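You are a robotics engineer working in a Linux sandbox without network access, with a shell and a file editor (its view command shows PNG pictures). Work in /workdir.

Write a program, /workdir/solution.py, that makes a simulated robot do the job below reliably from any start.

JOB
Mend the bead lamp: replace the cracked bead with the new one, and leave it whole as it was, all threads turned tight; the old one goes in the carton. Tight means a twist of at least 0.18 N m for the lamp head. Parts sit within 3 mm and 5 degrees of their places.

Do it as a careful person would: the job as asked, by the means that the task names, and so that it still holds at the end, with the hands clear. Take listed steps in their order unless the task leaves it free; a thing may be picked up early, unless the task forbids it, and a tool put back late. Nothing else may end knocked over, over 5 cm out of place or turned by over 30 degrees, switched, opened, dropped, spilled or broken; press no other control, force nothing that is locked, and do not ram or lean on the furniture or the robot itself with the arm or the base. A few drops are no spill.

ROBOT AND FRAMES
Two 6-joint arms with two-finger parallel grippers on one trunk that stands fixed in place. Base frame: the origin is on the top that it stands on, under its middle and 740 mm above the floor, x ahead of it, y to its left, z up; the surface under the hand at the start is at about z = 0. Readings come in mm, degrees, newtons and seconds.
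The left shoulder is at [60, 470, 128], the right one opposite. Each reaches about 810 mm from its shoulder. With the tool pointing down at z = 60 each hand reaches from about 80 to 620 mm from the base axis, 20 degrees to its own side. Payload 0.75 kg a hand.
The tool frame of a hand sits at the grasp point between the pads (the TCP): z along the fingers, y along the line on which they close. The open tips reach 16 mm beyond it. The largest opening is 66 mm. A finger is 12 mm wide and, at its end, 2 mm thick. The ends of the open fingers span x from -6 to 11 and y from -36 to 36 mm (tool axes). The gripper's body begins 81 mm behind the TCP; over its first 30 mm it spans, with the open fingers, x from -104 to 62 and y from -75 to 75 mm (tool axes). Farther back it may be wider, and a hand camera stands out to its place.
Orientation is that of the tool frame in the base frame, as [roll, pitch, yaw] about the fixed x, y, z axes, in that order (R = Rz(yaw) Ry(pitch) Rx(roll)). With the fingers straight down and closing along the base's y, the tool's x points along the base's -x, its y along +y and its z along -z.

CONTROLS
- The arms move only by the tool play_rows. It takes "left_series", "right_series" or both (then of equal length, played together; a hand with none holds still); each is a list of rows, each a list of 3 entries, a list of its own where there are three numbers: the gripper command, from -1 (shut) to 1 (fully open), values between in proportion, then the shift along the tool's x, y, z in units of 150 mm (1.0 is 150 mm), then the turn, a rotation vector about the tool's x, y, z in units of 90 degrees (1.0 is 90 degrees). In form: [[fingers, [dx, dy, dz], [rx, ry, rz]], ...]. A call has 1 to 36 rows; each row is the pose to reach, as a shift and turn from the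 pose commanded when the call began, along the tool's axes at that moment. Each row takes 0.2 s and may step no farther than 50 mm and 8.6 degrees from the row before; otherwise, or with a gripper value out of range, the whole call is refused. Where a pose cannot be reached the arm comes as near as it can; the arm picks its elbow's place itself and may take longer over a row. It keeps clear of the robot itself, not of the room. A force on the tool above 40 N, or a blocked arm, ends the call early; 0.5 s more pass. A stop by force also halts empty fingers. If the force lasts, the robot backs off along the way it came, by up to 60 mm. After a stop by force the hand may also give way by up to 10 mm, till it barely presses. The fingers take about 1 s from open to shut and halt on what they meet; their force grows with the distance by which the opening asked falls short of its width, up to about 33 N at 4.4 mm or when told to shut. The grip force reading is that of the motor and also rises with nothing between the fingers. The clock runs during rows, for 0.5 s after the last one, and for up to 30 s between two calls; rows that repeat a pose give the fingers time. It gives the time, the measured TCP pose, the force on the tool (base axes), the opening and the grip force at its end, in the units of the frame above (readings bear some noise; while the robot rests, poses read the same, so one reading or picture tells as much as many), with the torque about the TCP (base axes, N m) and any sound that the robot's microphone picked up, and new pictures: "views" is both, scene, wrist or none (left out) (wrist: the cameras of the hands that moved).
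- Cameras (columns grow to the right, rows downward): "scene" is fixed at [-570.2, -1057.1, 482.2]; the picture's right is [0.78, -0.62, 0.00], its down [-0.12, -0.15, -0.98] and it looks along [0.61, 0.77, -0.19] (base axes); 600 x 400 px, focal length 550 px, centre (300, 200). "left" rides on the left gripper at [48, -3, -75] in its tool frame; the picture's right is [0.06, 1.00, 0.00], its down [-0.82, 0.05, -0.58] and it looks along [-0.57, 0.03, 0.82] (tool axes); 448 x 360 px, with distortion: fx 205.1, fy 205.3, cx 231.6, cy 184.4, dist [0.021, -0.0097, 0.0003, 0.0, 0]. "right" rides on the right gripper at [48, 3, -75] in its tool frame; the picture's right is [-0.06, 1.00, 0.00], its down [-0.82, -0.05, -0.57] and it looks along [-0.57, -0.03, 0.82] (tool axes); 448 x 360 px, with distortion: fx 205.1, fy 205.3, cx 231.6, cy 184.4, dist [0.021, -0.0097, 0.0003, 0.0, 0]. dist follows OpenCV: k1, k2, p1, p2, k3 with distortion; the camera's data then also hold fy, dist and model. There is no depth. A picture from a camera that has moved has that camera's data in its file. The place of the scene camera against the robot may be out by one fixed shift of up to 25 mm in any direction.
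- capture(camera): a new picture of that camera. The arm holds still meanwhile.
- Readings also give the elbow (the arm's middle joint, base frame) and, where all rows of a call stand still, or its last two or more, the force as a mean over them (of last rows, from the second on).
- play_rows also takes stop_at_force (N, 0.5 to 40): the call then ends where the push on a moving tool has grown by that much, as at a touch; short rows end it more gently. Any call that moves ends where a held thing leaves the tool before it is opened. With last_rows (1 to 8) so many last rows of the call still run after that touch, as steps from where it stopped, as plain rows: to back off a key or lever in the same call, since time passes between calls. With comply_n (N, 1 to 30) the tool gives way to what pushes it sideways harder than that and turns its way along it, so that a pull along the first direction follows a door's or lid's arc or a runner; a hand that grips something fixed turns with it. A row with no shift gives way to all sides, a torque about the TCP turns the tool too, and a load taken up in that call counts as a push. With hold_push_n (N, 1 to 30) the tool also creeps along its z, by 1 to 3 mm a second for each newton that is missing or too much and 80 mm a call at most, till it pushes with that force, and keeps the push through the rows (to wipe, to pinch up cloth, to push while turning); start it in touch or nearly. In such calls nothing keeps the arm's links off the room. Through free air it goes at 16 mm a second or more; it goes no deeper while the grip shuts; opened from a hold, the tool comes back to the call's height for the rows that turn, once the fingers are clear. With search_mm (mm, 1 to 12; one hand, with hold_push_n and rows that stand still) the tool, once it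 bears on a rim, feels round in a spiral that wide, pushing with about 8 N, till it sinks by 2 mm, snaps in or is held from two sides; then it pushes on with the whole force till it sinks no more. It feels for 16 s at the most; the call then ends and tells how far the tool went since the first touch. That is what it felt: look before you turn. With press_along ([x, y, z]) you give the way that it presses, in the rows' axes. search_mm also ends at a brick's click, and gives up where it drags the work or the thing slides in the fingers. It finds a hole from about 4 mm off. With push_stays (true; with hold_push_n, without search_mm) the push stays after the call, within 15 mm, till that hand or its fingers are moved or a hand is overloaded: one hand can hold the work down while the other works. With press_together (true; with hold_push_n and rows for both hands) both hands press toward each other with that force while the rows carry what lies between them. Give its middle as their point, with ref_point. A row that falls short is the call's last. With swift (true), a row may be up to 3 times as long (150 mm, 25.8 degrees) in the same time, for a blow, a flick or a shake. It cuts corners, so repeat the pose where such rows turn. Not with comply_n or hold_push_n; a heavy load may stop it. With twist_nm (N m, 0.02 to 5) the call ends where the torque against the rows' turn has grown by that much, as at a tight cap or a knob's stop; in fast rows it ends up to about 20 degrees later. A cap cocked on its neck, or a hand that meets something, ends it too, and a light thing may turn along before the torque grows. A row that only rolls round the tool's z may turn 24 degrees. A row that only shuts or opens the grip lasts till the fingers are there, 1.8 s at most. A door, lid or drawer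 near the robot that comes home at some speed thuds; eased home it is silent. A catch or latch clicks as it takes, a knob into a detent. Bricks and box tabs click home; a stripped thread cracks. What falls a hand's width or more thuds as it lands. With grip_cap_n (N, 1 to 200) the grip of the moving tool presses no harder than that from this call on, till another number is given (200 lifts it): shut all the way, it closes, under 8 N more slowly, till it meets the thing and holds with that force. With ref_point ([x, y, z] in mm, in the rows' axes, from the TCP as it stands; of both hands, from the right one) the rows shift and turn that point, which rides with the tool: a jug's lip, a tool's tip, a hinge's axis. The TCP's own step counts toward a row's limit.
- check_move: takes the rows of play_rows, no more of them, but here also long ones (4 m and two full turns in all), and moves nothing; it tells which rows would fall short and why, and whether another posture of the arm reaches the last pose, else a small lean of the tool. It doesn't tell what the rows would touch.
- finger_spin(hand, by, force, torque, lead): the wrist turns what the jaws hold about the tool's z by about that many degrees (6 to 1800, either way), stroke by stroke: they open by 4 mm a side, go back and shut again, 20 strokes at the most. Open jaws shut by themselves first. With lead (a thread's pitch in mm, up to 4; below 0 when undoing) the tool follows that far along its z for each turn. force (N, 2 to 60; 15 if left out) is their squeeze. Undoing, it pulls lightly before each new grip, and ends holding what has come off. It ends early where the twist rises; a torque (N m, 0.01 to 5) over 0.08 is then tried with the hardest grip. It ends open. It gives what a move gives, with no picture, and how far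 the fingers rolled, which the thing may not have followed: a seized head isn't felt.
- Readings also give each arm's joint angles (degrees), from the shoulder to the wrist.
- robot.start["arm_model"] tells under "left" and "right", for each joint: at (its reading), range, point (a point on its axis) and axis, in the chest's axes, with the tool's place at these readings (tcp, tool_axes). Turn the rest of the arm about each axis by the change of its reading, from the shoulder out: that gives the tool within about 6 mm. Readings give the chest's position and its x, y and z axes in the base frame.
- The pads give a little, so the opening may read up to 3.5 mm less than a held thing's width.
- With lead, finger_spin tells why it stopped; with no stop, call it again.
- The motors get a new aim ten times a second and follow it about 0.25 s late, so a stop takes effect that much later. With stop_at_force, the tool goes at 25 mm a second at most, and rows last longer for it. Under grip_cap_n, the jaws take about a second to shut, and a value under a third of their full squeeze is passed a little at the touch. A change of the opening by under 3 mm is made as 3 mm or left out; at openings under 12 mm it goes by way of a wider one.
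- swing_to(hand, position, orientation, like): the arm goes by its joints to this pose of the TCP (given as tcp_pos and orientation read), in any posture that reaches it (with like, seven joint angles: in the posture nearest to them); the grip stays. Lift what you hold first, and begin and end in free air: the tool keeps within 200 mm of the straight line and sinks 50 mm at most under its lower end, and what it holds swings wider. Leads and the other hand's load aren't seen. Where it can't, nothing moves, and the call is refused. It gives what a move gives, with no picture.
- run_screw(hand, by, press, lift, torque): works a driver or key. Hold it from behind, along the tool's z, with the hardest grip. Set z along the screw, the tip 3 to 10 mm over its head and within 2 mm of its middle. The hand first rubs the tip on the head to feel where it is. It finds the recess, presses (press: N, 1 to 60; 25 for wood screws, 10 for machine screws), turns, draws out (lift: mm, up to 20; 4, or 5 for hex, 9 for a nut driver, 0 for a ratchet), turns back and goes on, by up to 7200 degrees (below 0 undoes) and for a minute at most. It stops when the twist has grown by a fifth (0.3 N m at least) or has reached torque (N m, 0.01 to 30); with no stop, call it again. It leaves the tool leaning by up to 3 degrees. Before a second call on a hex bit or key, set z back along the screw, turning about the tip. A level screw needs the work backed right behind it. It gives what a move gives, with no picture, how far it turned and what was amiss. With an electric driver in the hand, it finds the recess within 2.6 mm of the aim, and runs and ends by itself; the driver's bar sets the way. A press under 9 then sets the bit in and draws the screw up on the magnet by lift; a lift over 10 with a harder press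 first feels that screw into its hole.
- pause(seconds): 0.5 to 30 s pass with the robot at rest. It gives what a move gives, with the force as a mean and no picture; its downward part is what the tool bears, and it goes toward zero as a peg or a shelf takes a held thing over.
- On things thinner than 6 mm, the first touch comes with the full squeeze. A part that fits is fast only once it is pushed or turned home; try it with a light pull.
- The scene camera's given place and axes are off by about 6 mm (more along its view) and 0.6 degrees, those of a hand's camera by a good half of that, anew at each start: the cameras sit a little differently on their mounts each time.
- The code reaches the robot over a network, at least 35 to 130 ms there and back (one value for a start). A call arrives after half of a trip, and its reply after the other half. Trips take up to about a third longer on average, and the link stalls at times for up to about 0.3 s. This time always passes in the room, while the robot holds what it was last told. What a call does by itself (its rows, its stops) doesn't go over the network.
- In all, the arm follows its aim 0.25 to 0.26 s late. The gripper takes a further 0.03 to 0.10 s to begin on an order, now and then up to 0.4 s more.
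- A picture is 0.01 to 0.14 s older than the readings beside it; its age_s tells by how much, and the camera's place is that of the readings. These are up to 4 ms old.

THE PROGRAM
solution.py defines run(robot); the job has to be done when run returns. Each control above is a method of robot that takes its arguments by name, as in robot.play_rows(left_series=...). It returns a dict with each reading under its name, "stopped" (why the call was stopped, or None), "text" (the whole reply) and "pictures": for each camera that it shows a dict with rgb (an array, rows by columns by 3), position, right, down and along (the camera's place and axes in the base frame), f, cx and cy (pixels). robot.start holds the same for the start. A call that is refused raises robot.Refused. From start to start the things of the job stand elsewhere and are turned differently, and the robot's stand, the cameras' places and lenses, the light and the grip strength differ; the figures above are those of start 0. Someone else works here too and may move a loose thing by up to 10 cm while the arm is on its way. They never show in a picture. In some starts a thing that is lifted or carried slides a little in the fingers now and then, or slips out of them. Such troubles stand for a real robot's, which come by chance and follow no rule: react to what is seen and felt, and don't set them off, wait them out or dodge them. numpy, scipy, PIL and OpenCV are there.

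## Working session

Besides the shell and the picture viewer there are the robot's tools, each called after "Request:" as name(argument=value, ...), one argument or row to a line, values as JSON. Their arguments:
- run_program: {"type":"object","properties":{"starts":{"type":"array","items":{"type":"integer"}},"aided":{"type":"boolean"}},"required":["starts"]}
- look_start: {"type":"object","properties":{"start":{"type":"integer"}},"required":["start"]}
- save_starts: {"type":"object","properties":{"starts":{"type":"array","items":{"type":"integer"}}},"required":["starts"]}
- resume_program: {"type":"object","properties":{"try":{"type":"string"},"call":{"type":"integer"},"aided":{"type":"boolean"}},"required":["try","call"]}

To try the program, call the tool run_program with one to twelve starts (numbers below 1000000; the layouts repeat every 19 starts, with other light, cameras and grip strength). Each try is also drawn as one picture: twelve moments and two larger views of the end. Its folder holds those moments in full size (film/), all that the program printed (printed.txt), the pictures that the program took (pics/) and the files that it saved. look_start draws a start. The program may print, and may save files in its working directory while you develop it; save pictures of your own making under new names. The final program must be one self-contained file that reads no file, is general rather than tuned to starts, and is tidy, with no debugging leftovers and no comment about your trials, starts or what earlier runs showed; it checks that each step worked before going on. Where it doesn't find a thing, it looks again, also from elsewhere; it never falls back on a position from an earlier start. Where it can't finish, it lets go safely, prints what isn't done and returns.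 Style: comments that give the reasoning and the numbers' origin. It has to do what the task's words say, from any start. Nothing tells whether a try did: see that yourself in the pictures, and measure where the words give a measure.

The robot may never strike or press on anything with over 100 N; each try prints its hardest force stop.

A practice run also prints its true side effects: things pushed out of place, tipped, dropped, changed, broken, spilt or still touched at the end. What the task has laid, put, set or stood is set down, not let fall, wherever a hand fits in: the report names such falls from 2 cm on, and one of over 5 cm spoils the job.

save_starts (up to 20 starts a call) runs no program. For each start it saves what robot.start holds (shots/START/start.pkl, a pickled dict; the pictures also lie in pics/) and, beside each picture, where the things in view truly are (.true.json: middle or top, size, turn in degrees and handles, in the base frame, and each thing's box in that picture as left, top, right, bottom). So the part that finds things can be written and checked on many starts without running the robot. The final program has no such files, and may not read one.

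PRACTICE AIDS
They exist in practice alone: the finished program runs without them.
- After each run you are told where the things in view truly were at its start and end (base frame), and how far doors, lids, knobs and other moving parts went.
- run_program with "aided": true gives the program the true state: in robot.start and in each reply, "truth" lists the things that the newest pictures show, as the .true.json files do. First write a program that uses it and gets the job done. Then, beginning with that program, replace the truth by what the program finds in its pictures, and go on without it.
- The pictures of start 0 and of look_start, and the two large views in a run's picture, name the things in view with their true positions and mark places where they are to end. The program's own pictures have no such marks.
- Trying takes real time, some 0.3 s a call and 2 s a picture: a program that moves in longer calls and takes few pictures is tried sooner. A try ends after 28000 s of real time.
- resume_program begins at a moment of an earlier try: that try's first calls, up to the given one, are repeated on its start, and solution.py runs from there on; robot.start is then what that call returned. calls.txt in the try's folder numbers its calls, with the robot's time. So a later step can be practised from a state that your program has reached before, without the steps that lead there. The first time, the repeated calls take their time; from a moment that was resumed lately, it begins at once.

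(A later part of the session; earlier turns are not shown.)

```bash
cd /workdir && cat src/70_hand.py src/80_finder.py
```

```text
# ---------------------------------------------------------------------------
# Moving the hand among the things
# ---------------------------------------------------------------------------

def lattice(x, y, z):
    """Points over the faces of a box, 25 mm apart at most."""
    axes = [np.linspace(low, high, 2 + int((high - low) // 25)) for low, high in (x, y, z)]
    points = np.stack(np.meshgrid(*axes), -1).reshape(-1, 3)
    return points[np.any((points == points.min(0)) | (points == points.max(0)), axis=1)]


class Hand:
    """The left hand, what it holds, and its ways round the things in the scene."""

    PAD = 2.0  # the pads' middle lies this far along the tool's x
    PALM = 74.0  # a rod between the fingers is felt to meet the gripper this far behind the TCP
    # Body, camera, motor housing and wrist, in tool axes, from the robot's data.
    BODY = np.vstack([lattice((-30, 30), (-75, 75), (-115, -81)), lattice((30, 62), (-22, 22), (-100, -68)),
                      lattice((-104, -30), (-38, 38), (-135, -88)), lattice((-40, 40), (-40, 40), (-230, -135))])

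    def __init__(self, arm, eye, scene):
        self.arm, self.eye, self.scene = arm, eye, scene
        self.held = None
        self.hold = np.eye(4)  # pose of the held part in the tool's frame
        self.span = 0.0  # the opening at which the fingers met it
        self.lost = None  # a part that slipped out, and its pose just then
        self.met = None  # the posture in which the arm last met something unforeseen

    # ----- keeping clear -----

    def finger_points(self, width):
        """Corners of the tapering fingers, every 12 mm from their tips."""
        z = np.arange(16.5, -70, -12)
        broad, thick = np.interp(-z, [-16.5, 20, 55], [5, 15, 27]), np.interp(-z, [-16.5, 20, 55], [2, 12, 24])
        return np.vstack([np.c_[self.PAD + x * broad, side * (width / 2 + y * thick), z]
                          for x in (-1, 1) for y in (0, 1) for side in (-1, 1)])

    def clearance(self, q, ignore=(), table=0.0, load=True):
        """Least gap between the scene and the hand, its load and the arm, for each posture.

        The gap to the table counts as if it were wider by `table`.
        """
        tools, axes, pivots = self.arm.chain(q)
        points = [self.BODY, self.finger_points(self.arm.OPENING)]
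        if self.held and load:
            points.append(apply(self.hold, self.held.points[::5]))
        points = np.vstack(points) @ np.swapaxes(tools[:, :3, :3], 1, 2) + tools[:, None, :3, 3]
        shoulder, elbow, wrist = pivots[:, 1, None], pivots[:, 2, None], pivots[:, 4, None]
        # The upper arm is bent: its bar passes behind the elbow by a fifth of its length.
        bar = elbow - shoulder + 0.2 * np.cross(elbow - shoulder, axes[:, 1, None])
        upper_arm = shoulder + np.linspace(0.55, 1, 5)[:, None] * bar
        forearm = elbow + np.linspace(0, 1, 8)[:, None] * (wrist - elbow)
        gaps = [self.scene.distance(limb, ignore).min(1) - radius
                for limb, radius in ((points, 0), (upper_arm, 30), (forearm, 42))]
        if self.met is not None:  # angles count at the links' length of 300 mm
            gaps.append(300 * np.abs(q - self.met)[:, :3].max(1))
        return np.min(gaps + [points[..., 2].min(1) + table], axis=0)

    def feasible(self, goals, margin, **options):
        """Which tool poses are within reach and this far clear, and how awkward each posture is."""
        q, usable = self.arm.solve(goals)
        if usable.any():
            usable[usable] = self.clearance(q[usable], **options) > margin
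        # A turned forearm and a nearly straight wrist make the hand less exact; an upper arm
        # that leans far back sweeps low over the table.
        awkward = (np.abs(q[:, 3]) + 2 * np.maximum(0, 45 * DEG - q[:, 4]) + 0.1 * np.abs(q[:, 5])
                   + 2 * np.maximum(0, -40 * DEG - q[:, 1]))
        return usable, awkward

    def detour(self, frame, height, reach):
        """A tool pose lifted to at least this height and drawn in to at most this reach."""
        out = (frame[:3, 3] - self.scene.base) * [1, 1, 0]
        return pose(max(0, height - frame[2, 3]) * UP - max(0, norm(out) - reach) * unit(out)) @ frame

    def route(self, goal):
        """The shortest of some joint-space ways to a tool pose that keeps clear; None if none does."""
        arm = self.arm
        end, reached = arm.solve([goal])
        if not reached[0]:
            return None
        ways = []
        for height in (0, 130, 200, 260, 300, 350):
            for reach in (1000, 230):
                # Up from the start, across (drawn in, if need be), and down to the goal.
                first, ok = arm.solve([self.detour(arm.pose, height, r) for r in (1000, reach)], arm.q)
                last, fine = arm.solve([self.detour(goal, height, r) for r in (reach, 1000)], end[0])
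                corners = [arm.q, *first[ok], *last[fine], end[0]]
                legs = [np.linspace(a, b, 3 + int(np.abs(b - a).max() / (3 * DEG)))
                        for a, b in zip(corners, corners[1:]) if np.abs(b - a).max() > 0.2 * DEG]
                if not legs:
                    return []
                places = arm.chain(np.vstack(legs))[0][:, :3, 3]
                run = np.r_[0, np.cumsum(norm(np.diff(places, axis=0), axis=1))]
                ways.append((run[-1] + 40 * len(legs), legs, run))
        ends = np.minimum(self.clearance(np.array([arm.q, end[0]])), 8) - 3
        for spare in (25, 12, 5):
            for _, legs, run in sorted(ways, key=lambda way: way[0]):
                # So much to spare on the way, tapering to what there is at its ends.
                needed = np.minimum(spare, np.minimum(ends[0] + 0.25 * run, ends[1] + 0.25 * (run[-1] - run)))
                if np.all(self.clearance(np.vstack(legs)) > needed):
                    return legs
        return None

    def travel(self, *goals):
        """Go to the first of these tool poses to which there is a clear way."""
        arm = self.arm
        for goal in goals:
            legs = self.route(goal)
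            if legs is None:
                continue
            for leg in legs:
                if not arm.follow(arm.paced(leg)):
                    arm.still(3)
                    self.check_hold()
                    self.met = arm.q
                    arm.follow(arm.paced(np.linspace(arm.q, leg[0], 30), 0.5))
                    raise Trouble("the arm was stopped on its way")
            self.check_hold()
            return goal
        raise Trouble("the hand has no clear way to where it has to go")

    def slide(self, goal, guard=None):
        """Straight to a tool pose, slowly and ready to stop if a guard force is given."""
        finished = self.arm.straight(goal, **({} if guard is None else {"stop_at_force": guard}))
        if not finished:
            self.arm.still(2)
        self.check_hold()
        return finished

    def withdraw(self, distance):
        """Back out along the fingers, or upwards where the arm cannot go that way."""
        tool = self.arm.pose
        inward = unit((self.scene.base - tool[:3, 3]) * [1, 1, 0])
        for way in (-tool[:3, 2], UP, UP + inward):
            goal = pose(distance * unit(way)) @ tool
            if self.arm.line(goal) is not None:
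                self.slide(goal)
                return

    def lower(self, goal):
        """Down through the height of a tool pose in 3 mm steps, till the hand lags behind them.

        Each step corrects the drift of the one before. A plain creep would drift by up to
        4 mm while the joints take up their play.
        """
        for height in (12, 9, 6, 3, 0, -3, -6):
            self.slide(raised(goal, height))
            if height <= 0 and self.arm.pose[2, 3] > goal[2, 3] + height + 3.5:
                break

    def push_down(self, force, **options):
        self.arm.still(5, hold_push_n=force, press_along=(-self.arm.pose[2, :3]).tolist(), **options)
        self.check_hold()

    def feel_for_hole(self, radius):
        """The held part bears on a rim: circle round till it sinks. Its chamfers take only 1 mm."""
        self.push_down(5, search_mm=radius)

    def press(self, lowest):
        """Creep down till something bears the hand with 3 N, or it is below this height; tells which."""
        for _ in range(5):
            before = self.arm.pose
            self.push_down(3)
            if self.arm.pose[2, 3] < lowest:
                return False
            if before[2, 3] - self.arm.pose[2, 3] < 0.7:
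                break
        return True

    # ----- looking -----

    def vantages(self, point, distance, aims=None, rolls=(0, 30, -30, 60, -60, 90, -90), leans=(0, 15, -15, 30, 45)):
        """Tool poses from which a point shows at this distance, clear of the fingers and their load.

        An aim is the point's place in the picture, in focal lengths from its centre.
        """
        if aims is None:
            across = {None: 0.0, SHADE: 0.85}.get(self.held, 0.58)
            aims = [(across, -0.4), (-across, -0.4)] if across else [(0, -0.35)]
        outward = bearing(point - self.scene.base)
        goals, costs = [], []
        for aim in aims:
            seen = apply(self.eye.mount, distance * unit(np.r_[aim, 1]))
            for roll in rolls:
                for lean in leans:
                    axes = hand_axes(outward + roll * DEG, lean * DEG)
                    goals.append(pose(point - axes @ seen, axes))
                    costs.append(abs(lean) * 2 * DEG + norm(goals[-1][:3, 3] - self.arm.pose[:3, 3]) / 1000)
        usable, awkward = self.feasible(goals, 25)
        return [goals[k] for k in np.argsort(awkward + costs) if usable[k]]

    def views_from(self, goals):
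        """A view from each of these tool poses to which there is a clear way."""
        for goal in goals:
            if self.route(goal) is not None:
                self.travel(goal)
                yield self.eye.look()

    def look_at(self, point, distance):
        """A list of one view of a point from about this distance; empty if there is nowhere to look from."""
        for factor in (1, 1.3, 1.7):
            for view in self.views_from(self.vantages(point, factor * distance)[:4]):
                return [view]
        return []

    # ----- holding -----

    @property
    def load_pose(self):
        return self.arm.pose @ self.hold

    def cover(self, view):
        return [(self.held.pieces, view.tool @ self.hold)] if self.held else []

    def check_hold(self):
        if self.held and self.arm.width < self.span - 12:
            self.lost, self.held = (self.held, self.load_pose), None
            raise Trouble("the %s slipped out of the fingers" % self.lost[0].name)

    def measure_hold(self, needed=True):
        """See how the part sits in the fingers now, as it may have slid; gives the view."""
        view = self.eye.look()
        best = sight_part(view, self.held, view.tool @ self.hold, (3, 3, 4 * DEG))
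        if best.match < 0.7:  # it may have swung about the pads, or turned into line as they shut
            hole = self.hold[:3, 2]
            ways = [rot([0, tilt * DEG, 0]) @ (hole * [1, 0, 1]) for tilt in (0, 20, -20, 45, -45)]
            guesses = [view.tool @ pose(self.hold[:3, 3], swing(hole, way) @ self.hold[:3, :3])
                       for way in ways + [hole * [0, 1, 0]] if norm(way) > 0.3]
            best = best_of([best] + [sight_part(view, self.held, guess, (8, 8, 12 * DEG)) for guess in guesses])
        if best.match > 0.4:
            self.hold = inverse(view.tool) @ best.pose
        else:
            self.arm.still(3)
            self.check_hold()
            if needed:
                raise Trouble("the %s cannot be made out in the fingers" % self.held.name)
        if self.held.reversible and self.hold[2, 2] > 0:
            self.hold = self.hold @ pose(rotation=rot([np.pi, 0, 0]))
        return view

    @property
    def hold_tilt(self):
        return angle_between(-self.hold[:3, 2], UP)

    def grip_pose(self, part, frame, axes):
        """The tool pose with these axes that has a part between the pads."""
        offset = np.array([self.PAD * (part is not HEAD), 0, part.grip])  # the head is turned about the tool's z
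        return pose(frame[:3, 3] - axes @ offset, axes)

    def carrying(self, position, axes=None):
        """The tool pose that puts the held part upright at a position, by the least turn from these axes."""
        axes = self.arm.pose[:3, :3] if axes is None else axes
        axes = swing(axes @ self.hold[:3, 2], UP) @ axes
        return pose(position - axes @ self.hold[:3, 3], axes)

    def shut_on(self, part, frame):
        """Close the fingers on a part at this pose; tells whether they have it, by its waist or its ends."""
        self.arm.set_opening(0)
        self.hold, self.span = inverse(self.arm.pose) @ frame, self.arm.width
        by_ends = abs(self.hold[1, 2]) > 0.2 and part is not SHADE
        widths = (part.width, 2 * part.half if by_ends else part.width)
        if min(widths) - 8 < self.span < max(widths) + 8:
            self.held = part
        else:
            self.let_go()
        return self.held is part

    def let_go(self, opening=Arm.OPENING):
        self.held = None
        self.arm.set_opening(opening)


# ---------------------------------------------------------------------------
# Finding things
# ---------------------------------------------------------------------------

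class Finder:
    """Looks for the lamp, the parts and the carton, and keeps the scene up to date."""

    def __init__(self, hand):
        self.hand, self.arm, self.eye, self.scene = hand, hand.arm, hand.eye, hand.scene

    def stations(self, wide=False):
        """Tool poses over everything on the table; the wide ring shows its far parts too."""
        rings = [(190, 350, 0, (75, 25, -25, -75)), (330, 330, 15, (-100, -70, -40, -5, 30, 65, 100))]
        return [pose(self.scene.base + reach * towards(angle * DEG) + height * UP, hand_axes(angle * DEG, lean * DEG))
                for reach, height, lean, angles in rings[:1 + wide] for angle in angles]

    def search(self, near, distances):
        """Views of where a thing was last, and then of the whole table, the nearest parts first."""
        stations = self.stations(wide=True)
        if near is not None:
            for distance in distances:
                yield from self.hand.look_at(near, distance)
            stations.sort(key=lambda station: norm(apply(station, np.array([-60, 0, 340])) - near))
        yield from self.hand.views_from(stations)

    def survey(self):
        """Look round, calibrate on the lamp, and find the leaflet, the new bead and the carton."""
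        views = list(self.hand.views_from(self.stations()))
        tips_seen = any(self.eye.see_fingertips(view) for view in views[::-1])
        for view in views:
            view.place()
        sighting = best_of(filter(None, (self.spot_lamp(view) for view in views)))
        if sighting is None:
            self.find_lamp()
        else:
            self.scene.lamp = pose(sighting.pose[:3, 3] * [1, 1, 0])
        views += self.calibrate()
        if not tips_seen:
            any(self.eye.see_fingertips(view) for view in views[::-1])
        more = self.search(None, ())
        while True:
            for view in views:
                view.place()
                self.scene.note_bare_table(view)
            self.scene.see_leaflet(views)
            self.scene.see_carton(views)
            if NEW_BEAD not in self.scene.loose:
                sighting = best_of(filter(None, (self.spot(view, NEW_BEAD) for view in views)))
                if sighting:
                    self.scene.loose[NEW_BEAD] = sighting.pose
            missing = [name for name, thing in (("new bead", self.scene.loose.get(NEW_BEAD)),
                                                ("carton", self.scene.carton)) if thing is None]
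            view = next(more, None) if missing or self.scene.leaflet is None else None
            if view is None:
                break
            views.append(view)
        if missing:
            raise Trouble("the %s was not found" % " or the ".join(missing))

    def calibrate(self):
        """Look at the lamp with the hand rolled, leaned and off to the side; gives the views.

        Rolling tells the wrist's errors from the camera's, leaning gives the hand's length, and
        the views from the side give its roll.
        """
        self.eye.new_stand(self.scene.lamp[:3, 3] * [1, 1, 0])
        views = []
        for aim, roll, lean in (((0, -0.2), 0, 0), ((0, -0.2), 120, 0), ((0.55, -0.25), 0, 0), ((0, -0.2), 0, 25),
                                ((-0.55, -0.25), 0, 0), ((0, -0.2), -120, 0)):
            point = raised(self.scene.lamp, self.scene.top - 50)[:3, 3]
            goals = [goal for distance in (190, 220, 170) for goal in self.hand.vantages(
                point, distance, aims=[aim], rolls=[roll], leans=[lean, lean + 12])]
            view = next(self.hand.views_from(goals), None)
            sighting = view and self.spot_lamp(view)
            if sighting and sighting.match > 0.72:
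                self.eye.learn(sighting, len(self.eye.stands) - 1)
                self.scene.lamp = pose(self.eye.stands[-1])
                views.append(view)
        if len(views) < 3:
            raise Trouble("the lamp could not be seen well enough to calibrate on")
        return views

    # ----- the lamp -----

    def spot_lamp(self, view):
        """The lamp in one view: where it was last, or else anywhere. None if it isn't seen."""
        pieces, cover = lamp_pieces(self.scene.stack), self.hand.cover(view)
        sightings = []
        if self.scene.lamp is not None:
            tilt = (1 if len(self.eye.records) > 4 else 4) * DEG  # before calibration, as the readings' error
            sightings.append(Sighting(view, pieces, pose(self.scene.lamp[:3, 3] * [1, 1, 0]), (5, 3, tilt), cover))
        if not sightings or sightings[0].match < 0.72:
            # The shade hides all that is under it; without it any wide piece may be the one in sight.
            for piece in [piece for piece in pieces if piece.radius > (80 if SHADE in self.scene.stack else 22)]:
                sightings += [Sighting(view, pieces, guess, (15, 15, 4 * DEG), cover)
                              for guess in blob_guesses(view, piece, 0)]
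        return best_of(sighting for sighting in sightings if sighting.match > 0.6 and sighting.count > 50)

    def track_lamp(self, view):
        """Update the lamp's place from one view; gives how far off it was, or infinity if unseen."""
        sighting = self.spot_lamp(view)
        if sighting is None:
            return np.inf
        # The rod's top is what has to be met, so the lamp is placed by that.
        before, self.scene.lamp = self.scene.lamp, pose(apply(sighting.pose, ROD_TOP * UP) - ROD_TOP * UP)
        return 0.0 if before is None else norm((self.scene.lamp - before)[:2, 3])

    def find_lamp(self):
        near = None if self.scene.lamp is None else raised(self.scene.lamp, 100)[:3, 3]
        for view in self.search(near, (400,)):
            if self.track_lamp(view) < np.inf:
                return
        raise Trouble("the lamp was not found")

    def seated(self, view, part, place):
        """The sighting of a part on its own near its place on the lamp; None if it isn't there."""
        for doubt in (3, 8):
            sighting = Sighting(view, part.pieces, place, (doubt, 4, 2 * DEG))
            if sighting.match > 0.5 and sighting.count > 40:
                return sighting
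        return None

    def perched(self, view, part):
        """The sighting of a part that lies askew on the lamp's top; None if it doesn't."""
        top = raised(self.scene.lamp, self.scene.top)
        middle = pose((part is not SHADE) * part.half * UP)  # the shade hangs round what bears it
        guesses = [top @ pose(rotation=rot(tilt * DEG * towards(turn * DEG))) @ middle
                   for tilt in (10, 30) for turn in range(0, 360, 45)]
        rough = best_of(Sighting(view, part.pieces, guess, (6, 6, 10 * DEG)) for guess in guesses)
        sighting = sight_part(view, part, rough.pose, (3, 3, 5 * DEG))
        near = norm((sighting.pose - top @ middle)[:3, 3]) < 30
        return sighting if near and sighting.match > 0.6 and sighting.count > 60 else None

    # ----- loose parts -----

    def plausible(self, sighting, part, known):
        """Whether a sighting is of this part lying about, and not of a drawing or of its twin."""
        place, view = sighting.pose[:3, 3], sighting.view
        bottom = place[2] - part.resting_height(sighting.pose)
        around = view.pixels(place * [1, 1, 0] + [105 * towards(angle) for angle in np.arange(0, 2 * np.pi, 0.2)])
        strayed = known is not None and norm(place - known[:3, 3]) > 40
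        if part.round and strayed and view.depth(place) < 200 and cracked(sighting) != (part is OLD_BEAD):
            return False
        return (sighting.count > 15 and -15 < bottom < 45  # the lamp's foot is 30 high
                and view.shows(apply(sighting.pose, part.points)).mean() > 0.6
                and view.lookup(view.colour("table"), around).mean() > 0.15
                and self.scene.vacant(place, part) > 5 and norm(place - self.scene.base) < 850)

    def guesses(self, view, part, known):
        """Lists of poses in which a part may be seen: as it was last, upright, or fallen over."""
        if known is not None:
            yield [known]
        patches = [(piece.middle, guess) for piece in part.cues for guess in blob_guesses(view, piece, part.half + 4)
                   if self.scene.vacant(guess[:3, 3], part) > -25]
        yield from ([guess] for _, guess in patches)
        turns = [rot(tilt * DEG * towards(turn * DEG)) for tilt in part.tilts
                 for turn in range(0, 180 if part.reversible and tilt == 90 else 360, 30)]
        for middle, guess in patches:
            pixel = view.pixels(apply(guess, middle))
            yield [pose(view.on_level(pixel, part.resting_height(turn) + turn[2] @ middle) - turn @ middle, turn)
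                   for turn in turns]

    def spot(self, view, part, known=None, least=0.55):
        """The sighting of a loose part in one view, with a match of at least so much; None if there is none."""
        best = None
        for guesses in self.guesses(view, part, known):
            rough = [Sighting(view, part.pieces, guess, (10, 10, 8 * DEG)) for guess in guesses]
            for sighting in sorted(rough, key=lambda sighting: -sighting.match)[:4]:
                if sighting.match > 0.25:
                    sighting = sight_part(view, part, sighting.pose, (4, 4, 10 * DEG))
                    if sighting.match > (best.match if best else least) and self.plausible(sighting, part, known):
                        best = sighting
            if best and best.match > 0.85:
                break
        return best

    def track(self, view, part):
        """Update a loose part's pose from one view; tells whether it is still about where it was."""
        before = self.scene.loose[part]
        sighting = sight_part(view, part, before, (4, 4, 6 * DEG))
        there = sighting.match > 0.5 and sighting.count > 30 and norm((sighting.pose - before)[:3, 3]) < 14
        if there:
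            self.scene.loose[part] = sighting.pose
        return there

    def find(self, part):
        """Find a loose part, and take its pose from close by. Even a faint sighting is worth that look."""
        close = 130 + 1.3 * part.radius
        known = self.scene.loose.pop(part, None)
        for view in self.search(None if known is None else known[:3, 3], (close, 340)):
            sighting = self.spot(view, part, known, least=0.45)
            if sighting and not (view.depth(sighting.pose[:3, 3]) < 1.35 * close and sighting.match > 0.7):
                views = self.hand.look_at(sighting.pose[:3, 3], close)
                sighting = views and self.spot(views[0], part, known)
            if sighting:
                self.scene.loose[part] = sighting.pose
                return
        raise Trouble("the %s was not found" % part.name)

    def find_carton(self):
        for view in self.search(raised(self.scene.carton, 14)[:3, 3], (330, 450)):
            if self.scene.see_carton([view], self.hand.cover(view)):
                return
        raise Trouble("the carton was not found")
```

```bash
cd /workdir && sed -n 1,300p src/85_job.py
```

```text
# ---------------------------------------------------------------------------
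# The job
# ---------------------------------------------------------------------------

class Job:
    """Takes the lamp apart down to the cracked bead and builds it up again with the new one.

    The left hand does it all. Each step is chosen from the state of the scene, so after a slip
    or a miss the job goes on from wherever the parts then are.
    """

    WHOLE = [NEW_BEAD, DISC, SPINDLE, HEAD, SHADE]
    GUARD = 14.0  # N; above what the joints' friction adds to the force reading on a straight way
    THREAD, TURNS = 4.5, 1120 * DEG  # the head rises 4.5 mm on its thread, in a little over three turns
    LIFT = 60.0  # takes a part's underside over the tallest loose one beside it
    LEAN = 55 * DEG  # the most that the hand can lean before its motor housing meets the table
    PEG = 7.5  # the shade sinks this far from the top of the head's peg to its seat
    STROKE = 160 * DEG  # the wrist rolls this far to either side; its range is 175 degrees
    PUSH = 10.0  # N on the head while it is turned, so that the foot neither rocks nor turns along
    TIGHT = 0.28  # N m; half as much again as the 0.18 that is asked for

    def __init__(self, robot):
        self.robot = robot
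        # A refused call, or a fit that breaks down numerically, is trouble like any other.
        self.mishaps = (Trouble, robot.Refused, ValueError, cv2.error)
        self.arm = Arm(robot, "left")
        self.eye = Eye(robot, self.arm)
        self.scene = Scene(self.arm)
        self.hand = Hand(self.arm, self.eye, self.scene)
        self.finder = Finder(self.hand)
        self.surveyed = self.recalibrated = self.discarded = self.checked = False
        self.head = "as found"  # then "loose", and at last "tight" (or "stuck", and off again)
        self.turned = self.TURNS  # how far the head is screwed on
        self.missed = []  # hand axes with which the last tries at a loose part failed

    # ----- loose parts -----

    def standoff(self, part, frame, axes):
        """How far back from its grip the hand has to be for the fingertips to pass over a part."""
        return Wedge.high - part.grip + 14 + np.max(-part.points @ frame[:3, :3].T @ axes[:, 2])

    def approach(self, part, frame, axes):
        """The tool pose from which the hand goes straight in to grip a part."""
        return self.hand.grip_pose(part, frame, axes) @ pose(-self.standoff(part, frame, axes) * UP)

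    def grips(self, part, frame, any_way=False):
        """Hand axes that can grip a loose part at this pose; those that come nearest along its hole first."""
        hole, outward = frame[:3, 2], bearing(frame[:3, 3] - self.scene.base)
        headings = list(outward + np.arange(-165, 166, 15) * DEG)
        if abs(hole[2]) > np.cos(20 * DEG):
            hole = np.sign(hole[2]) * UP
        else:
            headings += list(bearing(hole) + np.arange(0, 360, 90) * DEG)
        options, costs = [], []
        for heading in headings:
            for lean in (0, 15, -15, 30, -30, 38, -38, 45, -45, 52):
                axes = hand_axes(heading, lean * DEG)
                askew, tilt = abs(axes[:, 1] @ hole), angle_between(axes[:, 2], -hole)
                tilt = min(tilt, np.pi - tilt) if part.reversible else tilt
                if askew < (0.7 if part.round else 0.2):
                    # The pads meet the part's waist; a bead is round up to 61 degrees from it.
                    cost = 2 * askew + (abs(lean) * DEG if any_way else 4 * max(tilt, abs(lean) * DEG))
                elif np.ptp(part.points @ frame[:3, :3].T @ axes[:, 1]) < Arm.OPENING - 4:
                    # Where it lies against something, any grip will do that gets it into the open.
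                    cost = 12 + abs(lean) * DEG + 3 * min(askew, np.sqrt(max(0, 1 - askew ** 2)))
                else:
                    continue
                options.append(axes)
                costs.append(cost)
        goals = np.array([self.hand.grip_pose(part, frame, axes) for axes in options])
        backs = [self.approach(part, frame, axes) for axes in options]
        usable, awkward = self.hand.feasible(goals, 2, ignore=[part], table=3, load=False)
        usable &= self.hand.feasible(backs, 4, load=False)[0]
        usable &= self.arm.solve([raised(goal, self.LIFT) for goal in goals])[1]
        roomy = self.hand.feasible(goals, 12, ignore=[part], table=15, load=False)[0]
        return [options[k] for k in np.argsort(costs + awkward + 0.7 * ~roomy) if usable[k]]

    def pick_up(self, part, any_way):
        """Grip a loose part and lift it; tells whether that worked."""
        hand, loose = self.hand, self.scene.loose
        options = self.grips(part, loose[part], any_way)
        options.sort(key=lambda axes: sum(norm(rotvec(axes.T @ other)) < 30 * DEG for other in self.missed))
        if not options:
            raise Trouble("the %s lies where the fingers cannot get at it" % part.name)
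        back = hand.travel(*[self.approach(part, loose[part], axes) for axes in options[:12]])
        # Someone may have moved it meanwhile: look before going in, and again before shutting.
        if not self.finder.track(self.eye.look(), part):
            return False
        axes = back[:3, :3]
        goal = hand.grip_pose(part, loose[part], axes)
        arrived = hand.slide(goal, self.GUARD) and norm((self.arm.pose - goal)[:3, 3]) < 15
        if arrived and self.finder.track(self.eye.look(), part):
            self.arm.settle(hand.grip_pose(part, loose[part], axes), 1.8)
            if hand.shut_on(part, loose[part]):
                del loose[part]
                self.missed = []
                hand.slide(raised(self.arm.pose, self.LIFT))
                hand.measure_hold(needed=False)
                return True
        self.missed.append(axes)
        hand.withdraw(max(20, norm((back - self.arm.pose)[:3, 3])))
        return False

    def fetch(self, part, any_way=False):
        """Get a loose part into the hand, its hole along the fingers unless any way will do."""
        for _ in range(8):
            if self.hand.held is part and (any_way or self.hand.hold_tilt < 9 * DEG):
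                return
            if self.hand.held:
                self.park()  # which stands it up, or lays it so that it can be stood up next
            if self.scene.covered(part):
                self.fetch(SHADE, any_way=True)
                self.park()
            self.finder.find(part)
            self.pick_up(part, any_way)
        raise Trouble("the %s could not be taken up the right way" % part.name)

    def resting(self, spot, axes):
        """The tool pose with these axes at which the held part rests on a spot."""
        hand = self.hand
        return pose(spot + hand.held.resting_height(axes @ hand.hold[:3, :3]) * UP - axes @ hand.hold[:3, 3], axes)

    def placing(self, spot, options, costs):
        """The best of these hand axes for setting the held part down on a spot; None if none will do."""
        hand = self.hand
        goals = np.array([self.resting(spot, axes) for axes in options])
        usable, awkward = hand.feasible(goals, 8, table=10, load=False)
        usable &= hand.feasible([raised(goal, 35) for goal in goals], 15)[0]
        usable &= self.arm.solve(goals @ pose(-55 * UP))[1]
        best = [k for k in np.argsort(costs + awkward) if usable[k]][:3]
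        return next((options[k] for k in best if hand.route(raised(goals[k], 35)) is not None), None)

    def set_down(self, spot, axes):
        """Lower the held part till the spot bears it, then let go; False if it is borne too early."""
        hand, part = self.hand, self.hand.held
        above = hand.travel(raised(self.resting(spot, axes), 35))
        hand.measure_hold(needed=False)
        upright = hand.carrying(spot, axes)[:3, :3]
        if (max(angle_between(axes[:, 2], upright[:, 2]), hand.hold_tilt) < 10 * DEG
                and self.arm.line(self.resting(spot, upright)) is not None):
            axes = upright
        goal = self.resting(spot, axes)
        hand.slide(raised(goal, 4), self.GUARD)
        if not hand.press(goal[2, 3] - 12) or self.arm.pose[2, 3] > goal[2, 3] + 7:
            hand.slide(above)
            return False
        self.scene.loose[part] = frame = hand.load_pose
        hand.let_go()
        hand.withdraw(self.standoff(part, frame, axes))
        if not self.finder.track(self.eye.look(), part):
            self.finder.find(part)
        return True

    def parking(self):
        """A free spot and hand axes for the held part: upright, or else lying so that it can be stood up next."""
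        hand, part = self.hand, self.hand.held
        spots = self.scene.free_spots(part, self.arm.pose[:3, 3])
        spots = spots[::1 + len(spots) // 100]
        ways = [(spot, UP) for spot in spots if hand.hold_tilt < self.LEAN]
        if part is not SHADE:  # along the way round the shoulder, the hand can lean to either end
            ways += [(spot, side * np.cross(UP, unit(spot - self.scene.base))) for spot in spots for side in (1, -1)]
        for spot, hole in ways:
            options = [rot(turn * DEG * hole) @ swing(hand.hold[:3, 2], hole) for turn in range(0, 360, 10)]
            axes = self.placing(spot, options, [3 * angle_between(axes[:, 2], -UP) for axes in options])
            if axes is None:
                continue
            if hole is UP or any(abs(grip[:, 2] @ hole) > np.cos(self.LEAN)
                                 for grip in self.grips(part, self.resting(spot, axes) @ hand.hold)[:1]):
                return spot, axes
        raise Trouble("there is no free spot for the %s" % part.name)

    def park(self):
        """Set the held part down on a free spot of the table."""
        for _ in range(3):
            spot, axes = self.parking()
            if self.set_down(spot, axes):
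                return
            self.scene.rule_out(spot, 50)
        raise Trouble("the %s did not come down on the table" % self.hand.held.name)

    def discard(self):
        """Put the cracked bead in the carton, leaning the hand as far as the reach needs."""
        scene = self.scene
        if not (OLD_BEAD in scene.loose and scene.in_carton(scene.loose[OLD_BEAD][:3, 3])):
            self.fetch(OLD_BEAD, any_way=True)
            self.finder.find_carton()
            spot = raised(scene.carton, scene.CARTON_FLOOR)[:3, 3]
            ways = [(roll, lean) for roll in (0, 25, -25, 180) for lean in range(-40, 51, 5)]
            options = [hand_axes(bearing(spot - scene.base) + roll * DEG, lean * DEG) for roll, lean in ways]
            axes = self.placing(spot, options, [abs(lean) * 2 * DEG for _, lean in ways])
            if axes is None or not self.set_down(spot, axes):
                raise Trouble("the cracked bead could not be set on the carton's floor")
        self.finder.find_carton()
        self.discarded = scene.in_carton(scene.loose[OLD_BEAD][:3, 3])

    # ----- parts on the lamp -----

    def lamp_axes(self, rolls=(0, 30, -30, 60, -60, 90, -90)):
        outward = bearing(self.scene.lamp[:3, 3] - self.scene.base)
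        return [hand_axes(outward + roll * DEG) for roll in rolls]

    def over_lamp(self, frame):
        """A tool pose lifted till the fingertips, and what they hold, are 14 mm over the lamp."""
        below = self.hand.held.half + self.hand.hold[2, 3] if self.hand.held else 0
        return raised(frame, self.scene.top + 14 + max(below, Wedge.high) - frame[2, 3])

    def straddle(self, part, options):
        """Bring the open fingers down round the lamp's top part; gives that part's pose."""
        hand, scene = self.hand, self.scene
        for _ in range(4):
            grips = [hand.grip_pose(part, scene.seat(part), axes) for axes in options()]
            grips = [grip for grip, usable in zip(grips, hand.feasible(grips, 8, ignore=["lamp"])[0]) if usable]
            above = hand.travel(*map(self.over_lamp, grips))
            moved = self.finder.track_lamp(self.eye.look())
            if moved == np.inf:
                self.finder.find_lamp()
            if moved > 12:
                continue
            grip = hand.grip_pose(part, scene.seat(part), above[:3, :3])
            self.arm.settle(self.over_lamp(grip), 2.5)
            hand.slide(grip, self.GUARD)
            frame = self.centre_on(part, above[:3, :3]) if self.arm.pose[2, 3] < grip[2, 3] + 8 else None
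            if frame is not None:
                return frame
            hand.slide(self.over_lamp(self.arm.pose))
        raise Trouble("the fingers could not be brought round the %s" % part.name)

    def centre_on(self, part, axes):
        """Centre the open fingers on the part between them, so that shutting won't push the lamp."""
        sighting = self.finder.seated(self.eye.look(), part, self.scene.seat(part))
        if sighting is None:
            return None
        frame = pose(sighting.pose[:3, 3])
        self.scene.lamp[:2, 3] = frame[:2, 3]
        self.arm.settle(self.hand.grip_pose(part, frame, axes), 1.3)
        return frame

    def lift_off(self):
        """Draw the held part straight up off the lamp."""
        goal = self.over_lamp(self.arm.pose)
        if not any(self.hand.slide(goal, self.GUARD) for _ in range(3)):
            raise Trouble("the %s sticks on the lamp" % self.hand.held.name)

    def take_off(self, part):
        """Take the lamp's top part into the hand."""
        if part is HEAD and self.head != "loose":
            self.unscrew()
        else:
            if not self.hand.shut_on(part, self.straddle(part, self.lamp_axes)):
                raise Trouble("the fingers did not get hold of the %s" % part.name)
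            self.scene.stack.pop()
        self.lift_off()
        self.hand.measure_hold()

    def aim_at_rod(self):
        """Hold the part beside the rod's top, where one picture shows both; gives the hand's axes."""
        hand, scene = self.hand, self.scene
        for _ in range(4):
            level = raised(scene.lamp, ROD_TOP + 14 + hand.held.half)[:3, 3]
            beside = hand.travel(*[hand.carrying(level - 38 * axes[:, 0], axes) for axes in self.lamp_axes()])
            moved = self.finder.track_lamp(hand.measure_hold())
            if moved == np.inf:
                self.finder.find_lamp()
            if moved < 8 and angle_between(hand.load_pose[:3, 2], UP) < 4 * DEG:
                return beside[:3, :3]
        raise Trouble("the %s could not be lined up with the rod" % hand.held.name)

    def enter(self):
        """Get the rod's top into the held part's hole."""
        hand, half = self.hand, self.hand.held.half
        for radius in (3, 4, 5):
            axes = self.aim_at_rod()
            rim = hand.carrying(raised(self.scene.lamp, ROD_TOP + half)[:3, 3], axes)
            hand.slide(raised(rim, 14))
            hand.lower(rim)
            hand.press(rim[2, 3] - 10)
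            if self.arm.pose[2, 3] > rim[2, 3] - 4:
                hand.feel_for_hole(radius)
            if self.arm.pose[2, 3] < rim[2, 3] - 4:
                return rim
            hand.slide(raised(rim, 14))
        raise Trouble("the rod did not go into the %s" % hand.held.name)

    def thread(self):
        """Carry the held part down the rod to its seat and leave it there."""
        hand, part = self.hand, self.hand.held
        rim = self.enter()
        seat = max(rim[2, 3] - (ROD_TOP + part.half - part.seat), self.scene.lamp[2, 3] + ROD_TOP - hand.PALM)
        if part is not HEAD:
            goal = pose([*self.arm.pose[:2, 3], seat + 4], rim[:3, :3])
            if self.arm.pose[2, 3] > goal[2, 3] + 4:
                any(hand.slide(goal, self.GUARD) for _ in range(3))
            hand.press(seat - 10)
            if abs(self.arm.pose[2, 3] - seat) > 9:  # half the thinnest part
                self.lift_off()
                raise Trouble("the %s did not come down on its seat" % part.name)
        self.leave_on_lamp()
```

```bash
cd /workdir && sed -n 301,600p src/85_job.py; cat src/90_run.py; cat dev/lib.py; cat dev/build.sh; cat dev/ed.py; cat dev/drops.py
```

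```text
    def leave_on_lamp(self):
        """Let go of the part on the lamp, and see that it stays in its place."""
        part = self.hand.held
        if part in (HEAD, SHADE):  # they go on by only a few mm, and may have tipped in the fingers instead
            self.hand.measure_hold()
            frame = self.hand.load_pose
            if norm((frame - self.scene.lamp)[:2, 3]) > 6 or angle_between(frame[:3, 2], UP) > 6 * DEG:
                self.lift_off()
                raise Trouble("the %s went on askew" % part.name)
        self.scene.lamp[:2, 3] = self.hand.load_pose[:2, 3]
        self.hand.let_go()
        self.scene.stack.append(part)
        self.hand.slide(self.over_lamp(self.arm.pose))
        if not self.sits(part):
            self.scene.stack.pop()
            self.hand.lost = (part, self.scene.seat(part))
            raise Trouble("the %s is not seen on its seat" % part.name)

    def sits(self, part):
        """Whether the lamp's top part is seen in its place (the loose head: on its thread's start)."""
        view = self.eye.look()
        self.finder.track_lamp(view)
        place = raised(self.scene.seat(part), self.THREAD * (part is HEAD and self.head == "loose"))
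        sighting = self.finder.seated(view, part, place)
        return sighting is not None and norm((sighting.pose - place)[:3, 3] / [5, 5, 8]) < 1

    def hover(self, extra=0.0):
        """Bring the empty hand over the lamp, from where its top shows best; leaning adds reach."""
        place = self.scene.lamp[:3, 3]
        options = self.lamp_axes() + [hand_axes(bearing(place - self.scene.base), lean * DEG) for lean in (12, 25)]
        self.hand.travel(*[raised(self.over_lamp(pose(place, axes)), extra) for axes in options])

    def crown(self):
        """Set the shade's socket on the head's peg, which the shade hides from the camera."""
        hand, scene = self.hand, self.scene
        if hand.held is not SHADE:
            self.hover()
            if self.finder.track_lamp(self.eye.look()) > 12:
                self.finder.find_lamp()
                raise Trouble("the lamp is not where it was")
        self.fetch(SHADE)
        # A look from afar tells whether the lamp was moved meanwhile; if not, the close one holds.
        known = scene.lamp
        self.finder.find_lamp()
        if norm((scene.lamp - known)[:2, 3]) < 7:
            scene.lamp = known
        seat = scene.seat(SHADE)[:3, 3]
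        above = hand.travel(*[self.over_lamp(hand.carrying(seat, axes)) for axes in self.lamp_axes()])
        hand.measure_hold()
        goal = hand.carrying(seat, above[:3, :3])
        if hand.slide(raised(goal, self.PEG + 14), self.GUARD):
            hand.lower(raised(goal, self.PEG))
            if hand.press(goal[2, 3] - 8) and self.arm.pose[2, 3] > goal[2, 3] + self.PEG / 2:
                hand.feel_for_hole(4)
        if abs(self.arm.pose[2, 3] - goal[2, 3]) > self.PEG / 2 + 1:
            self.lift_off()
            raise Trouble("the shade did not come down on its seat")
        self.leave_on_lamp()

    # ----- the head's thread -----

    def roll(self, angle, step, **options):
        """Roll the hand about its z (positive tightens), by rows of this step; gives how far it got."""
        count, before = int(np.ceil(abs(angle) / step)), self.arm.q[5]
        self.arm.play([(np.zeros(3), angle * (k + 1) / count * UP) for k in range(count)], **options)
        self.hand.check_hold()
        return before - self.arm.q[5]

    def turn_head(self, angle, step, **options):
        """Turn the held head while pushing on it, which also follows the thread; tells whether it resisted."""
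        # Off its thread the head is loose on the rod's top, and a firm push would tip it.
        threaded = min(self.turned, self.turned + angle) > 90 * DEG
        self.turned += self.roll(angle, step, hold_push_n=self.PUSH if threaded else 3, **options)
        self.scene.lamp[:2, 3] = self.hand.load_pose[:2, 3]
        return "torque" in self.arm.stopped

    def grip_head(self, roll, first):
        """Grip the head, centred, with the wrist at one end of its stroke."""
        if first:
            frame = self.straddle(HEAD, lambda: self.lamp_axes([roll / DEG]))
        else:
            self.hand.let_go(56)
            self.roll(self.arm.q[5] - roll, 22 * DEG)
            frame = self.centre_on(HEAD, self.lamp_axes([roll / DEG])[0])
        if frame is None or not self.hand.shut_on(HEAD, frame):
            raise Trouble("the fingers did not get hold of the lamp head")

    def comes_off(self):
        """Pull lightly on the held head: it has to rise, and the lamp to stay down."""
        hand, scene, start = self.hand, self.scene, self.arm.pose
        scene.stack.pop()
        if hand.slide(raised(start, 18), 12) and self.arm.pose[2, 3] < start[2, 3] + 14:
            hand.slide(raised(start, 18), 12)
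        lamp = self.finder.spot_lamp(self.eye.look())
        rise = self.arm.pose[2, 3] - start[2, 3]
        if rise > 9 and lamp and lamp.pose[2, 3] - scene.lamp[2, 3] < rise / 2:
            return True
        scene.stack.append(HEAD)
        hand.press(start[2, 3] - 10)
        return False

    def unscrew(self):
        """Turn the head off its thread; ends holding it just over the thread."""
        for stroke in range(8):
            self.grip_head(-self.STROKE, stroke == 0)
            if self.turned < -60 * DEG and self.comes_off():
                self.head, self.turned = "loose", 0.0
                return
            self.turn_head(-2 * self.STROKE, 16 * DEG)
        raise Trouble("the lamp head did not come off its thread")

    def tighten(self):
        """Run the head down its thread till it is snug, then slowly turn it tight."""
        snug = False
        for stroke in range(10):
            self.grip_head(self.STROKE, stroke == 0)
            if not snug:
                # A stop takes effect 0.25 s late, in which time the twist about doubles.
                snug = self.turn_head(2 * self.STROKE, 10 * DEG, twist_nm=0.1)
            elif self.turn_head(72 * DEG, 2 * DEG, twist_nm=self.TIGHT):
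                break
            else:
                snug = False
        else:
            raise Trouble("the lamp head did not come tight")
        if self.turned < self.TURNS - 360 * DEG:
            self.head = "stuck"
            raise Trouble("the lamp head binds before it is down")
        self.head = "tight"
        self.hand.let_go()
        self.hand.slide(self.over_lamp(self.arm.pose))

    # ----- the course of the job -----

    def clear_other_arm(self):
        """The right hand has no part in the job; it goes to its own side, over everything."""
        other = Arm(self.robot, "right")
        rest, reached = other.solve([pose(other.shoulder * [1, 1, 0] + [240, 0, 330], hand_axes(0))])
        if reached[0] and norm((other.chain(rest[0])[0] - other.pose)[:3, 3]) > 120:
            other.follow(other.paced(np.linspace(other.q, rest[0], 30)))

    def check(self):
        """A last look from the side, where the shade can be seen against the parts under it."""
        hand, scene = self.hand, self.scene
        goals = hand.vantages(raised(scene.lamp, 130)[:3, 3], 330, aims=[(0, 0.3)], leans=(10, 20))
        for view in hand.views_from(goals[:5]):
            body = Sighting(view, lamp_pieces(scene.stack[:-1]), scene.lamp, (5, 5, 1 * DEG),
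                            [(SHADE.pieces, scene.seat(SHADE))])
            seat = body.pose @ pose(SHADE.seat * UP)
            shade = Sighting(view, SHADE.pieces, seat, (5, 5, 3 * DEG))
            if min(body.match, shade.match) > 0.5:
                # Distance from the camera is the least sure, so only the offset across the view counts.
                offset = norm(np.cross((shade.pose - seat)[:3, 3], unit((seat - view.camera)[:3, 3])))
                if offset > 4 or angle_between(shade.pose[:3, 2], seat[:3, 2]) > 4.5 * DEG:
                    self.take_off(SHADE)
                    raise Trouble("the shade did not sit square on the head")
                self.checked = True
                return
        raise Trouble("the finished lamp could not be made out")

    def step(self):
        """Do what comes next; tells whether anything was left to do."""
        hand, stack = self.hand, self.scene.stack
        if not self.surveyed:
            self.finder.survey()
            self.surveyed = True
        elif OLD_BEAD in stack:
            if hand.held:
                self.park()
            elif SHADE not in stack and not self.recalibrated:
                self.finder.calibrate()  # the bare lamp shows far more than the shade did
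                self.recalibrated = True
            else:
                self.take_off(stack[-1])
        elif not self.discarded:
            self.discard()
        elif HEAD in stack and self.head == "loose":
            self.tighten()
        elif HEAD in stack and self.head != "tight":
            self.take_off(HEAD)
        elif HEAD not in stack:
            self.fetch(self.WHOLE[len(stack)])
            self.thread()
        elif SHADE not in stack:
            self.crown()
        elif not self.checked:
            self.check()
        else:
            return False
        return True

    def back_off(self):
        """Get the hand clear of whatever it was at."""
        hand, scene = self.hand, self.scene
        if hand.held in scene.stack or not hand.held:
            hand.let_go()
        if scene.lamp is not None and norm((self.arm.pose - scene.lamp)[:2, 3]) < 30:
            above = self.over_lamp(self.arm.pose)
            if above[2, 3] > self.arm.pose[2, 3]:
                any(hand.slide(above, self.GUARD) for _ in range(3))
        elif hand.clearance(self.arm.q[None])[0] < 25:
            hand.withdraw(50)

    def retrieve(self, part, frame, afresh):
        """Find a part that went astray at this pose: askew on the lamp, down on its seat, or on the table."""
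        scene = self.scene
        # The hand goes on for up to 100 mm before a slip is felt.
        if afresh or norm((frame - scene.lamp)[:2, 3]) < 100:
            self.hover(2 * part.half)
            sighting = self.finder.perched(self.eye.look(), part)
            if sighting:
                scene.loose[part] = sighting.pose
                if not self.pick_up(part, any_way=False):
                    del scene.loose[part]
                    raise Trouble("the %s lies askew on the lamp" % part.name)
                return
            scene.stack.append(part)
            self.hover()
            if self.sits(part):
                return
            scene.stack.pop()
        scene.loose[part] = pose([*frame[:2, 3], part.half])
        self.finder.find(part)

    def recover(self, afresh):
        """After trouble; afresh also puts down what is held, so that the next try has a new grip."""
        hand = self.hand
        self.back_off()
        if hand.lost and not hand.held and hand.lost[0] not in self.scene.stack:
            self.retrieve(*hand.lost, afresh)
        hand.lost = None
        if afresh and hand.held:
            self.park()

    def unload(self):
        """Put down what is held: on a free spot, or as a last resort straight below."""
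        hand = self.hand
        try:
            if hand.held:
                self.park()
        except Trouble:
            if hand.held:
                hand.slide(raised(self.arm.pose, hand.held.half - hand.load_pose[2, 3]), self.GUARD)
                hand.press(0)
                hand.let_go()
                hand.withdraw(70)

    def finish(self):
        """Leave the hand empty and clear of everything, however the job went."""
        for action in (self.back_off, self.unload, lambda: self.hand.travel(*self.finder.stations()[1:])):
            try:
                action()
            except self.mishaps as trouble:
                print("Trouble:", trouble)

    def left_to_do(self):
        stack = self.scene.stack
        things = ["the %s is not on the lamp" % part.name for part in self.WHOLE if part not in stack]
        things += ["the cracked bead is not in the carton"] * (not self.discarded)
        things += ["the lamp head is not tight"] * (HEAD in stack and self.head == "loose")
        return things or ["the last look at the lamp"] * (not self.checked)

    def run(self):
        self.clear_other_arm()
        troubles = []
        # Give up when there is no end of trouble, or the same keeps coming back.
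        while len(troubles) < 15 and (not troubles or troubles.count(troubles[-1]) < 4):
            try:
                if troubles:
                    self.recover(afresh=troubles.count(troubles[-1]) > 1)
                while self.step():
                    pass
                break
            except self.mishaps as trouble:
                print("Trouble:", trouble)
                troubles.append(str(trouble))
        self.finish()
        things = self.left_to_do()
        print("Not done: " + "; ".join(things) if things else "The lamp is mended.")


def run(robot):
    Job(robot).run()
import pickle,glob,sys,os,time
for _f in sorted(glob.glob('/workdir/src/[1-8]*.py')): exec(compile(open(_f).read(),_f,'exec'))
np.set_printoptions(precision=2,suppress=True,linewidth=200)
def load(run):
    L=pickle.load(open(f'/workdir/runs/{run}/log.pkl','rb'))
    for n,k,r in L:
        for p in (r.get('pictures') or {}).values():
            if p['rgb'].ndim<3: p['rgb']=cv2.imdecode(p['rgb'],1)
    return L
class Fake:
    class Refused(Exception): pass
    def __init__(s,start): s.start=start
def things(r):
    T=r['truth']; T=T['things'] if isinstance(T,dict) else T
    return {t['name']:t for t in T}
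def grid(ims,cols):
    h=max(i.shape[0] for i in ims); w=max(i.shape[1] for i in ims); rows=(len(ims)+cols-1)//cols
    W=np.zeros((h*rows,w*cols,3),np.uint8)
    for k,i in enumerate(ims): W[(k//cols)*h:(k//cols)*h+i.shape[0],(k%cols)*w:(k%cols)*w+i.shape[1]]=i if i.ndim==3 else i[...,None]
    return W
def views(run,eye=None):
    L=load(run); rb=Fake(L[0][2]); a=Arm(rb,'left'); eye=eye or Eye(rb,a); out=[]; a=eye.arm
    for n,k,r in L[1:]:
        if 'left_tcp_pos' in r: a.take_readings(r)
        p=(r.get('pictures') or {}).get('left')
        if p is not None:
            v=View(p,eye); v.truth=things(r) if r.get('truth') else {}; out.append(v)
    return eye,out
def overlay(v,sights=(),s=2,text='',fingers=False,pts=True):
    im=cv2.resize(np.ascontiguousarray((v.rgb[:,:,::-1]*255).astype(np.uint8)),None,fx=s,fy=s,interpolation=cv2.INTER_CUBIC)
    f=lambda uv:np.round(((uv+.5)*s-.5)*8).astype(np.int32)
    for S in sights:
        for pc in S.pieces: cv2.polylines(im,[f(np.clip(Outline(v,pc,S.pose).polygon,-3000,3000))],True,(255,0,255),1,cv2.LINE_AA,3)
        if pts:
            P,N,U,c=S.gather(2)
            for u in U: cv2.circle(im,tuple(int(x) for x in f(u)),8,(255,255,0),-1,cv2.LINE_AA,3)
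    if fingers:
        for c in cv2.findContours(v.fingers,0,1)[0]: cv2.polylines(im,[f(c[:,0].astype(float))],True,(0,255,255),1,cv2.LINE_AA,3)
    cv2.putText(im,text,(4,14),0,.5,(0,0,0),3); cv2.putText(im,text,(4,14),0,.5,(255,255,255),1)
    return im
RUNS=lambda p:sorted(os.path.basename(f) for f in glob.glob(f'/workdir/runs/{p}_*'))
def polydist(poly,U):
    d=np.roll(poly,-1,0)-poly; n=d[:,::-1]*[1,-1]/(norm(d,axis=1)[:,None]+1e-9)
    return ((U[:,None]-poly[None])*n[None]).sum(2).max(1)
def shape_opt(build,x0,items,sig,rounds=4,doubt=(2,3,2*DEG),prior5=None):
    "items: list of [view, pose, key]; build(x,key,view)->pieces"
    x=np.array(x0,float); x0=x.copy(); sig=np.array(sig,float)
    for it in range(rounds):
        Hs=np.diag(sig**-2.); g=(x-x0)/sig**2; R=[];Ms=[]
        for item in items:
            v,T,key=item[:3]; P=build(x,key,v); S=Sighting(v,P,T,doubt if len(item)<4 else item[3]); Ms.append(S.match)
            if S.match<.25: continue
            item[1]=S.pose; pts,N,U,c=S.gather(3 if it==0 else 2); _,Jp=S.misfit(pts,N,U)
            D=lambda P:np.stack([polydist(Outline(v,p,S.pose).polygon,U) for p in P])
            D0=D(P); own=np.abs(D0).argmin(0); ii=np.arange(len(U)); r=D0[own,ii]
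            Js=np.stack([(D(build(x+np.eye(len(x))[k]*.2,key,v))[own,ii]-r)/.2 for k in range(len(x))],1)
            w=1/(1+(r/(1 if it<2 else .5))**2)**2; J=np.c_[Js,-Jp]; H=J.T@(J*w[:,None]); b=J.T@(w*r); n=len(x)
            H[n:,n:]+=np.diag(np.array(doubt if len(item)<4 else item[3])[[0,0,1,2,2]]**-2.)*(prior5 or .01)
            K=H[:n,n:]@np.linalg.inv(H[n:,n:]); Hs+=H[:n,:n]-K@H[n:,:n]; g+=b[:n]-K@b[n:]; R.append(r)
        x-=np.linalg.solve(Hs,g); R=np.concatenate(R); print(it,'med|r| %.3f'%np.median(np.abs(R)),'match %.3f'%np.mean(Ms),x)
    print('sd',np.sqrt(np.diag(np.linalg.inv(Hs))))
    return x

import io,zlib
_PARTS = {p.name: p for p in (OLD_BEAD, NEW_BEAD, DISC, SPINDLE, HEAD, SHADE)}
TN={'new bead': 'bead', 'cracked bead': 'cracked bead', 'disc': 'pink disc', 'spindle': 'blue spindle', 'lamp head': 'lamp head', 'shade': 'dome shade'}
class _U(pickle.Unpickler):
    def persistent_load(s, n): return _PARTS[n]
def restore(job,blob):
    for n, d in _U(io.BytesIO(zlib.decompress(blob))).load().items(): (job if n == 'job' else getattr(job, n)).__dict__.update(d)
def looks(run,only=None):
    "yields (call, job in its state then, view, truth)"
    L=load(run); S=pickle.load(open(f'/workdir/runs/{run}/states.pkl','rb')); job=Job(Fake(L[0][2]))
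    for k in S:
        if isinstance(k,tuple) and (only is None or k[1] in only):
            restore(job,S[k]); r=L[k[1]][2]
            yield k[1],job,View(r['pictures']['left'],job.eye),(things(r) if r.get('truth') else {})
def job_at(run,n):
    L=load(run); job=Job(Fake(L[0][2])); restore(job,pickle.load(open(f'/workdir/runs/{run}/states.pkl','rb'))[n]); return job
#!/bin/sh
# dev build: [run call] resumes with the state saved at that step of that run; $3 = extra python
cd /workdir; cat src/*.py dev/trace.py dev/harness.py > solution.py
[ -n "$1" ] && echo "RESTORE = ('$1', $2)" >> solution.py
[ -n "$3" ] && echo "$3" >> solution.py
python3 -m py_compile solution.py
def sub(f,a,b):
    f='/workdir/src/'+f; s=open(f).read(); assert s.count(a)==1,(f,a,s.count(a)); open(f,'w').write(s.replace(a,b))
def between(f,a,b,new):
    f='/workdir/src/'+f; s=open(f).read(); i=s.index(a); j=s.index(b,i); open(f,'w').write(s[:i]+new+s[j:])

# ---- practice only: let go of carried parts at random, to exercise the recovery code ----
_call0 = _Logged.__getattr__
_RNG = [None]; _NDROP = [0]
def _call1(s, name):
    call = _call0(s, name)
    if name != 'play_rows': return call
    def play(**k):
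        if _RNG[0] is None: _RNG[0] = np.random.default_rng(int(abs(sum(s.start['pictures']['left']['rgb'].ravel()[::97].astype(int)))) + globals().get('SEED', 0))
        hand = JOB.hand; rows = k.get('left_series')
        part = hand.held
        if (part and rows and len(rows) > 3 and not set(k) - {'left_series', 'stop_at_force'} and part not in JOB.scene.stack and rows[0][0] == -1
                and _NDROP[0] < globals().get('MAXDROPS', 4) and part.name in globals().get('WHICH', [part.name]) and _RNG[0].random() < DROP * len(rows)):
            i = int(_RNG[0].integers(0, len(rows) - 1)); _NDROP[0] += 1
            wide = min(1.0, 2 * (part.width + 13) / 66 - 1)
            new = rows[:i] + [[wide] + r[1:] for r in rows[i:i + 3]]
            _say('  TEST DROP', part.name, 'row', i, 'of', len(rows))
            call(**dict(k, left_series=new))
            r = dict(call(left_series=[[-1, [0, 0, 0], [0, 0, 0]]]))
            r['stopped'] = 'the held thing left the tool'
            print('test drop:', part.name, np.round(hand.arm.pose[:3, 3]).tolist(), r['left_tcp_pos'])
            return r
        return call(**k)
    return play
_Logged.__getattr__ = _call1
```

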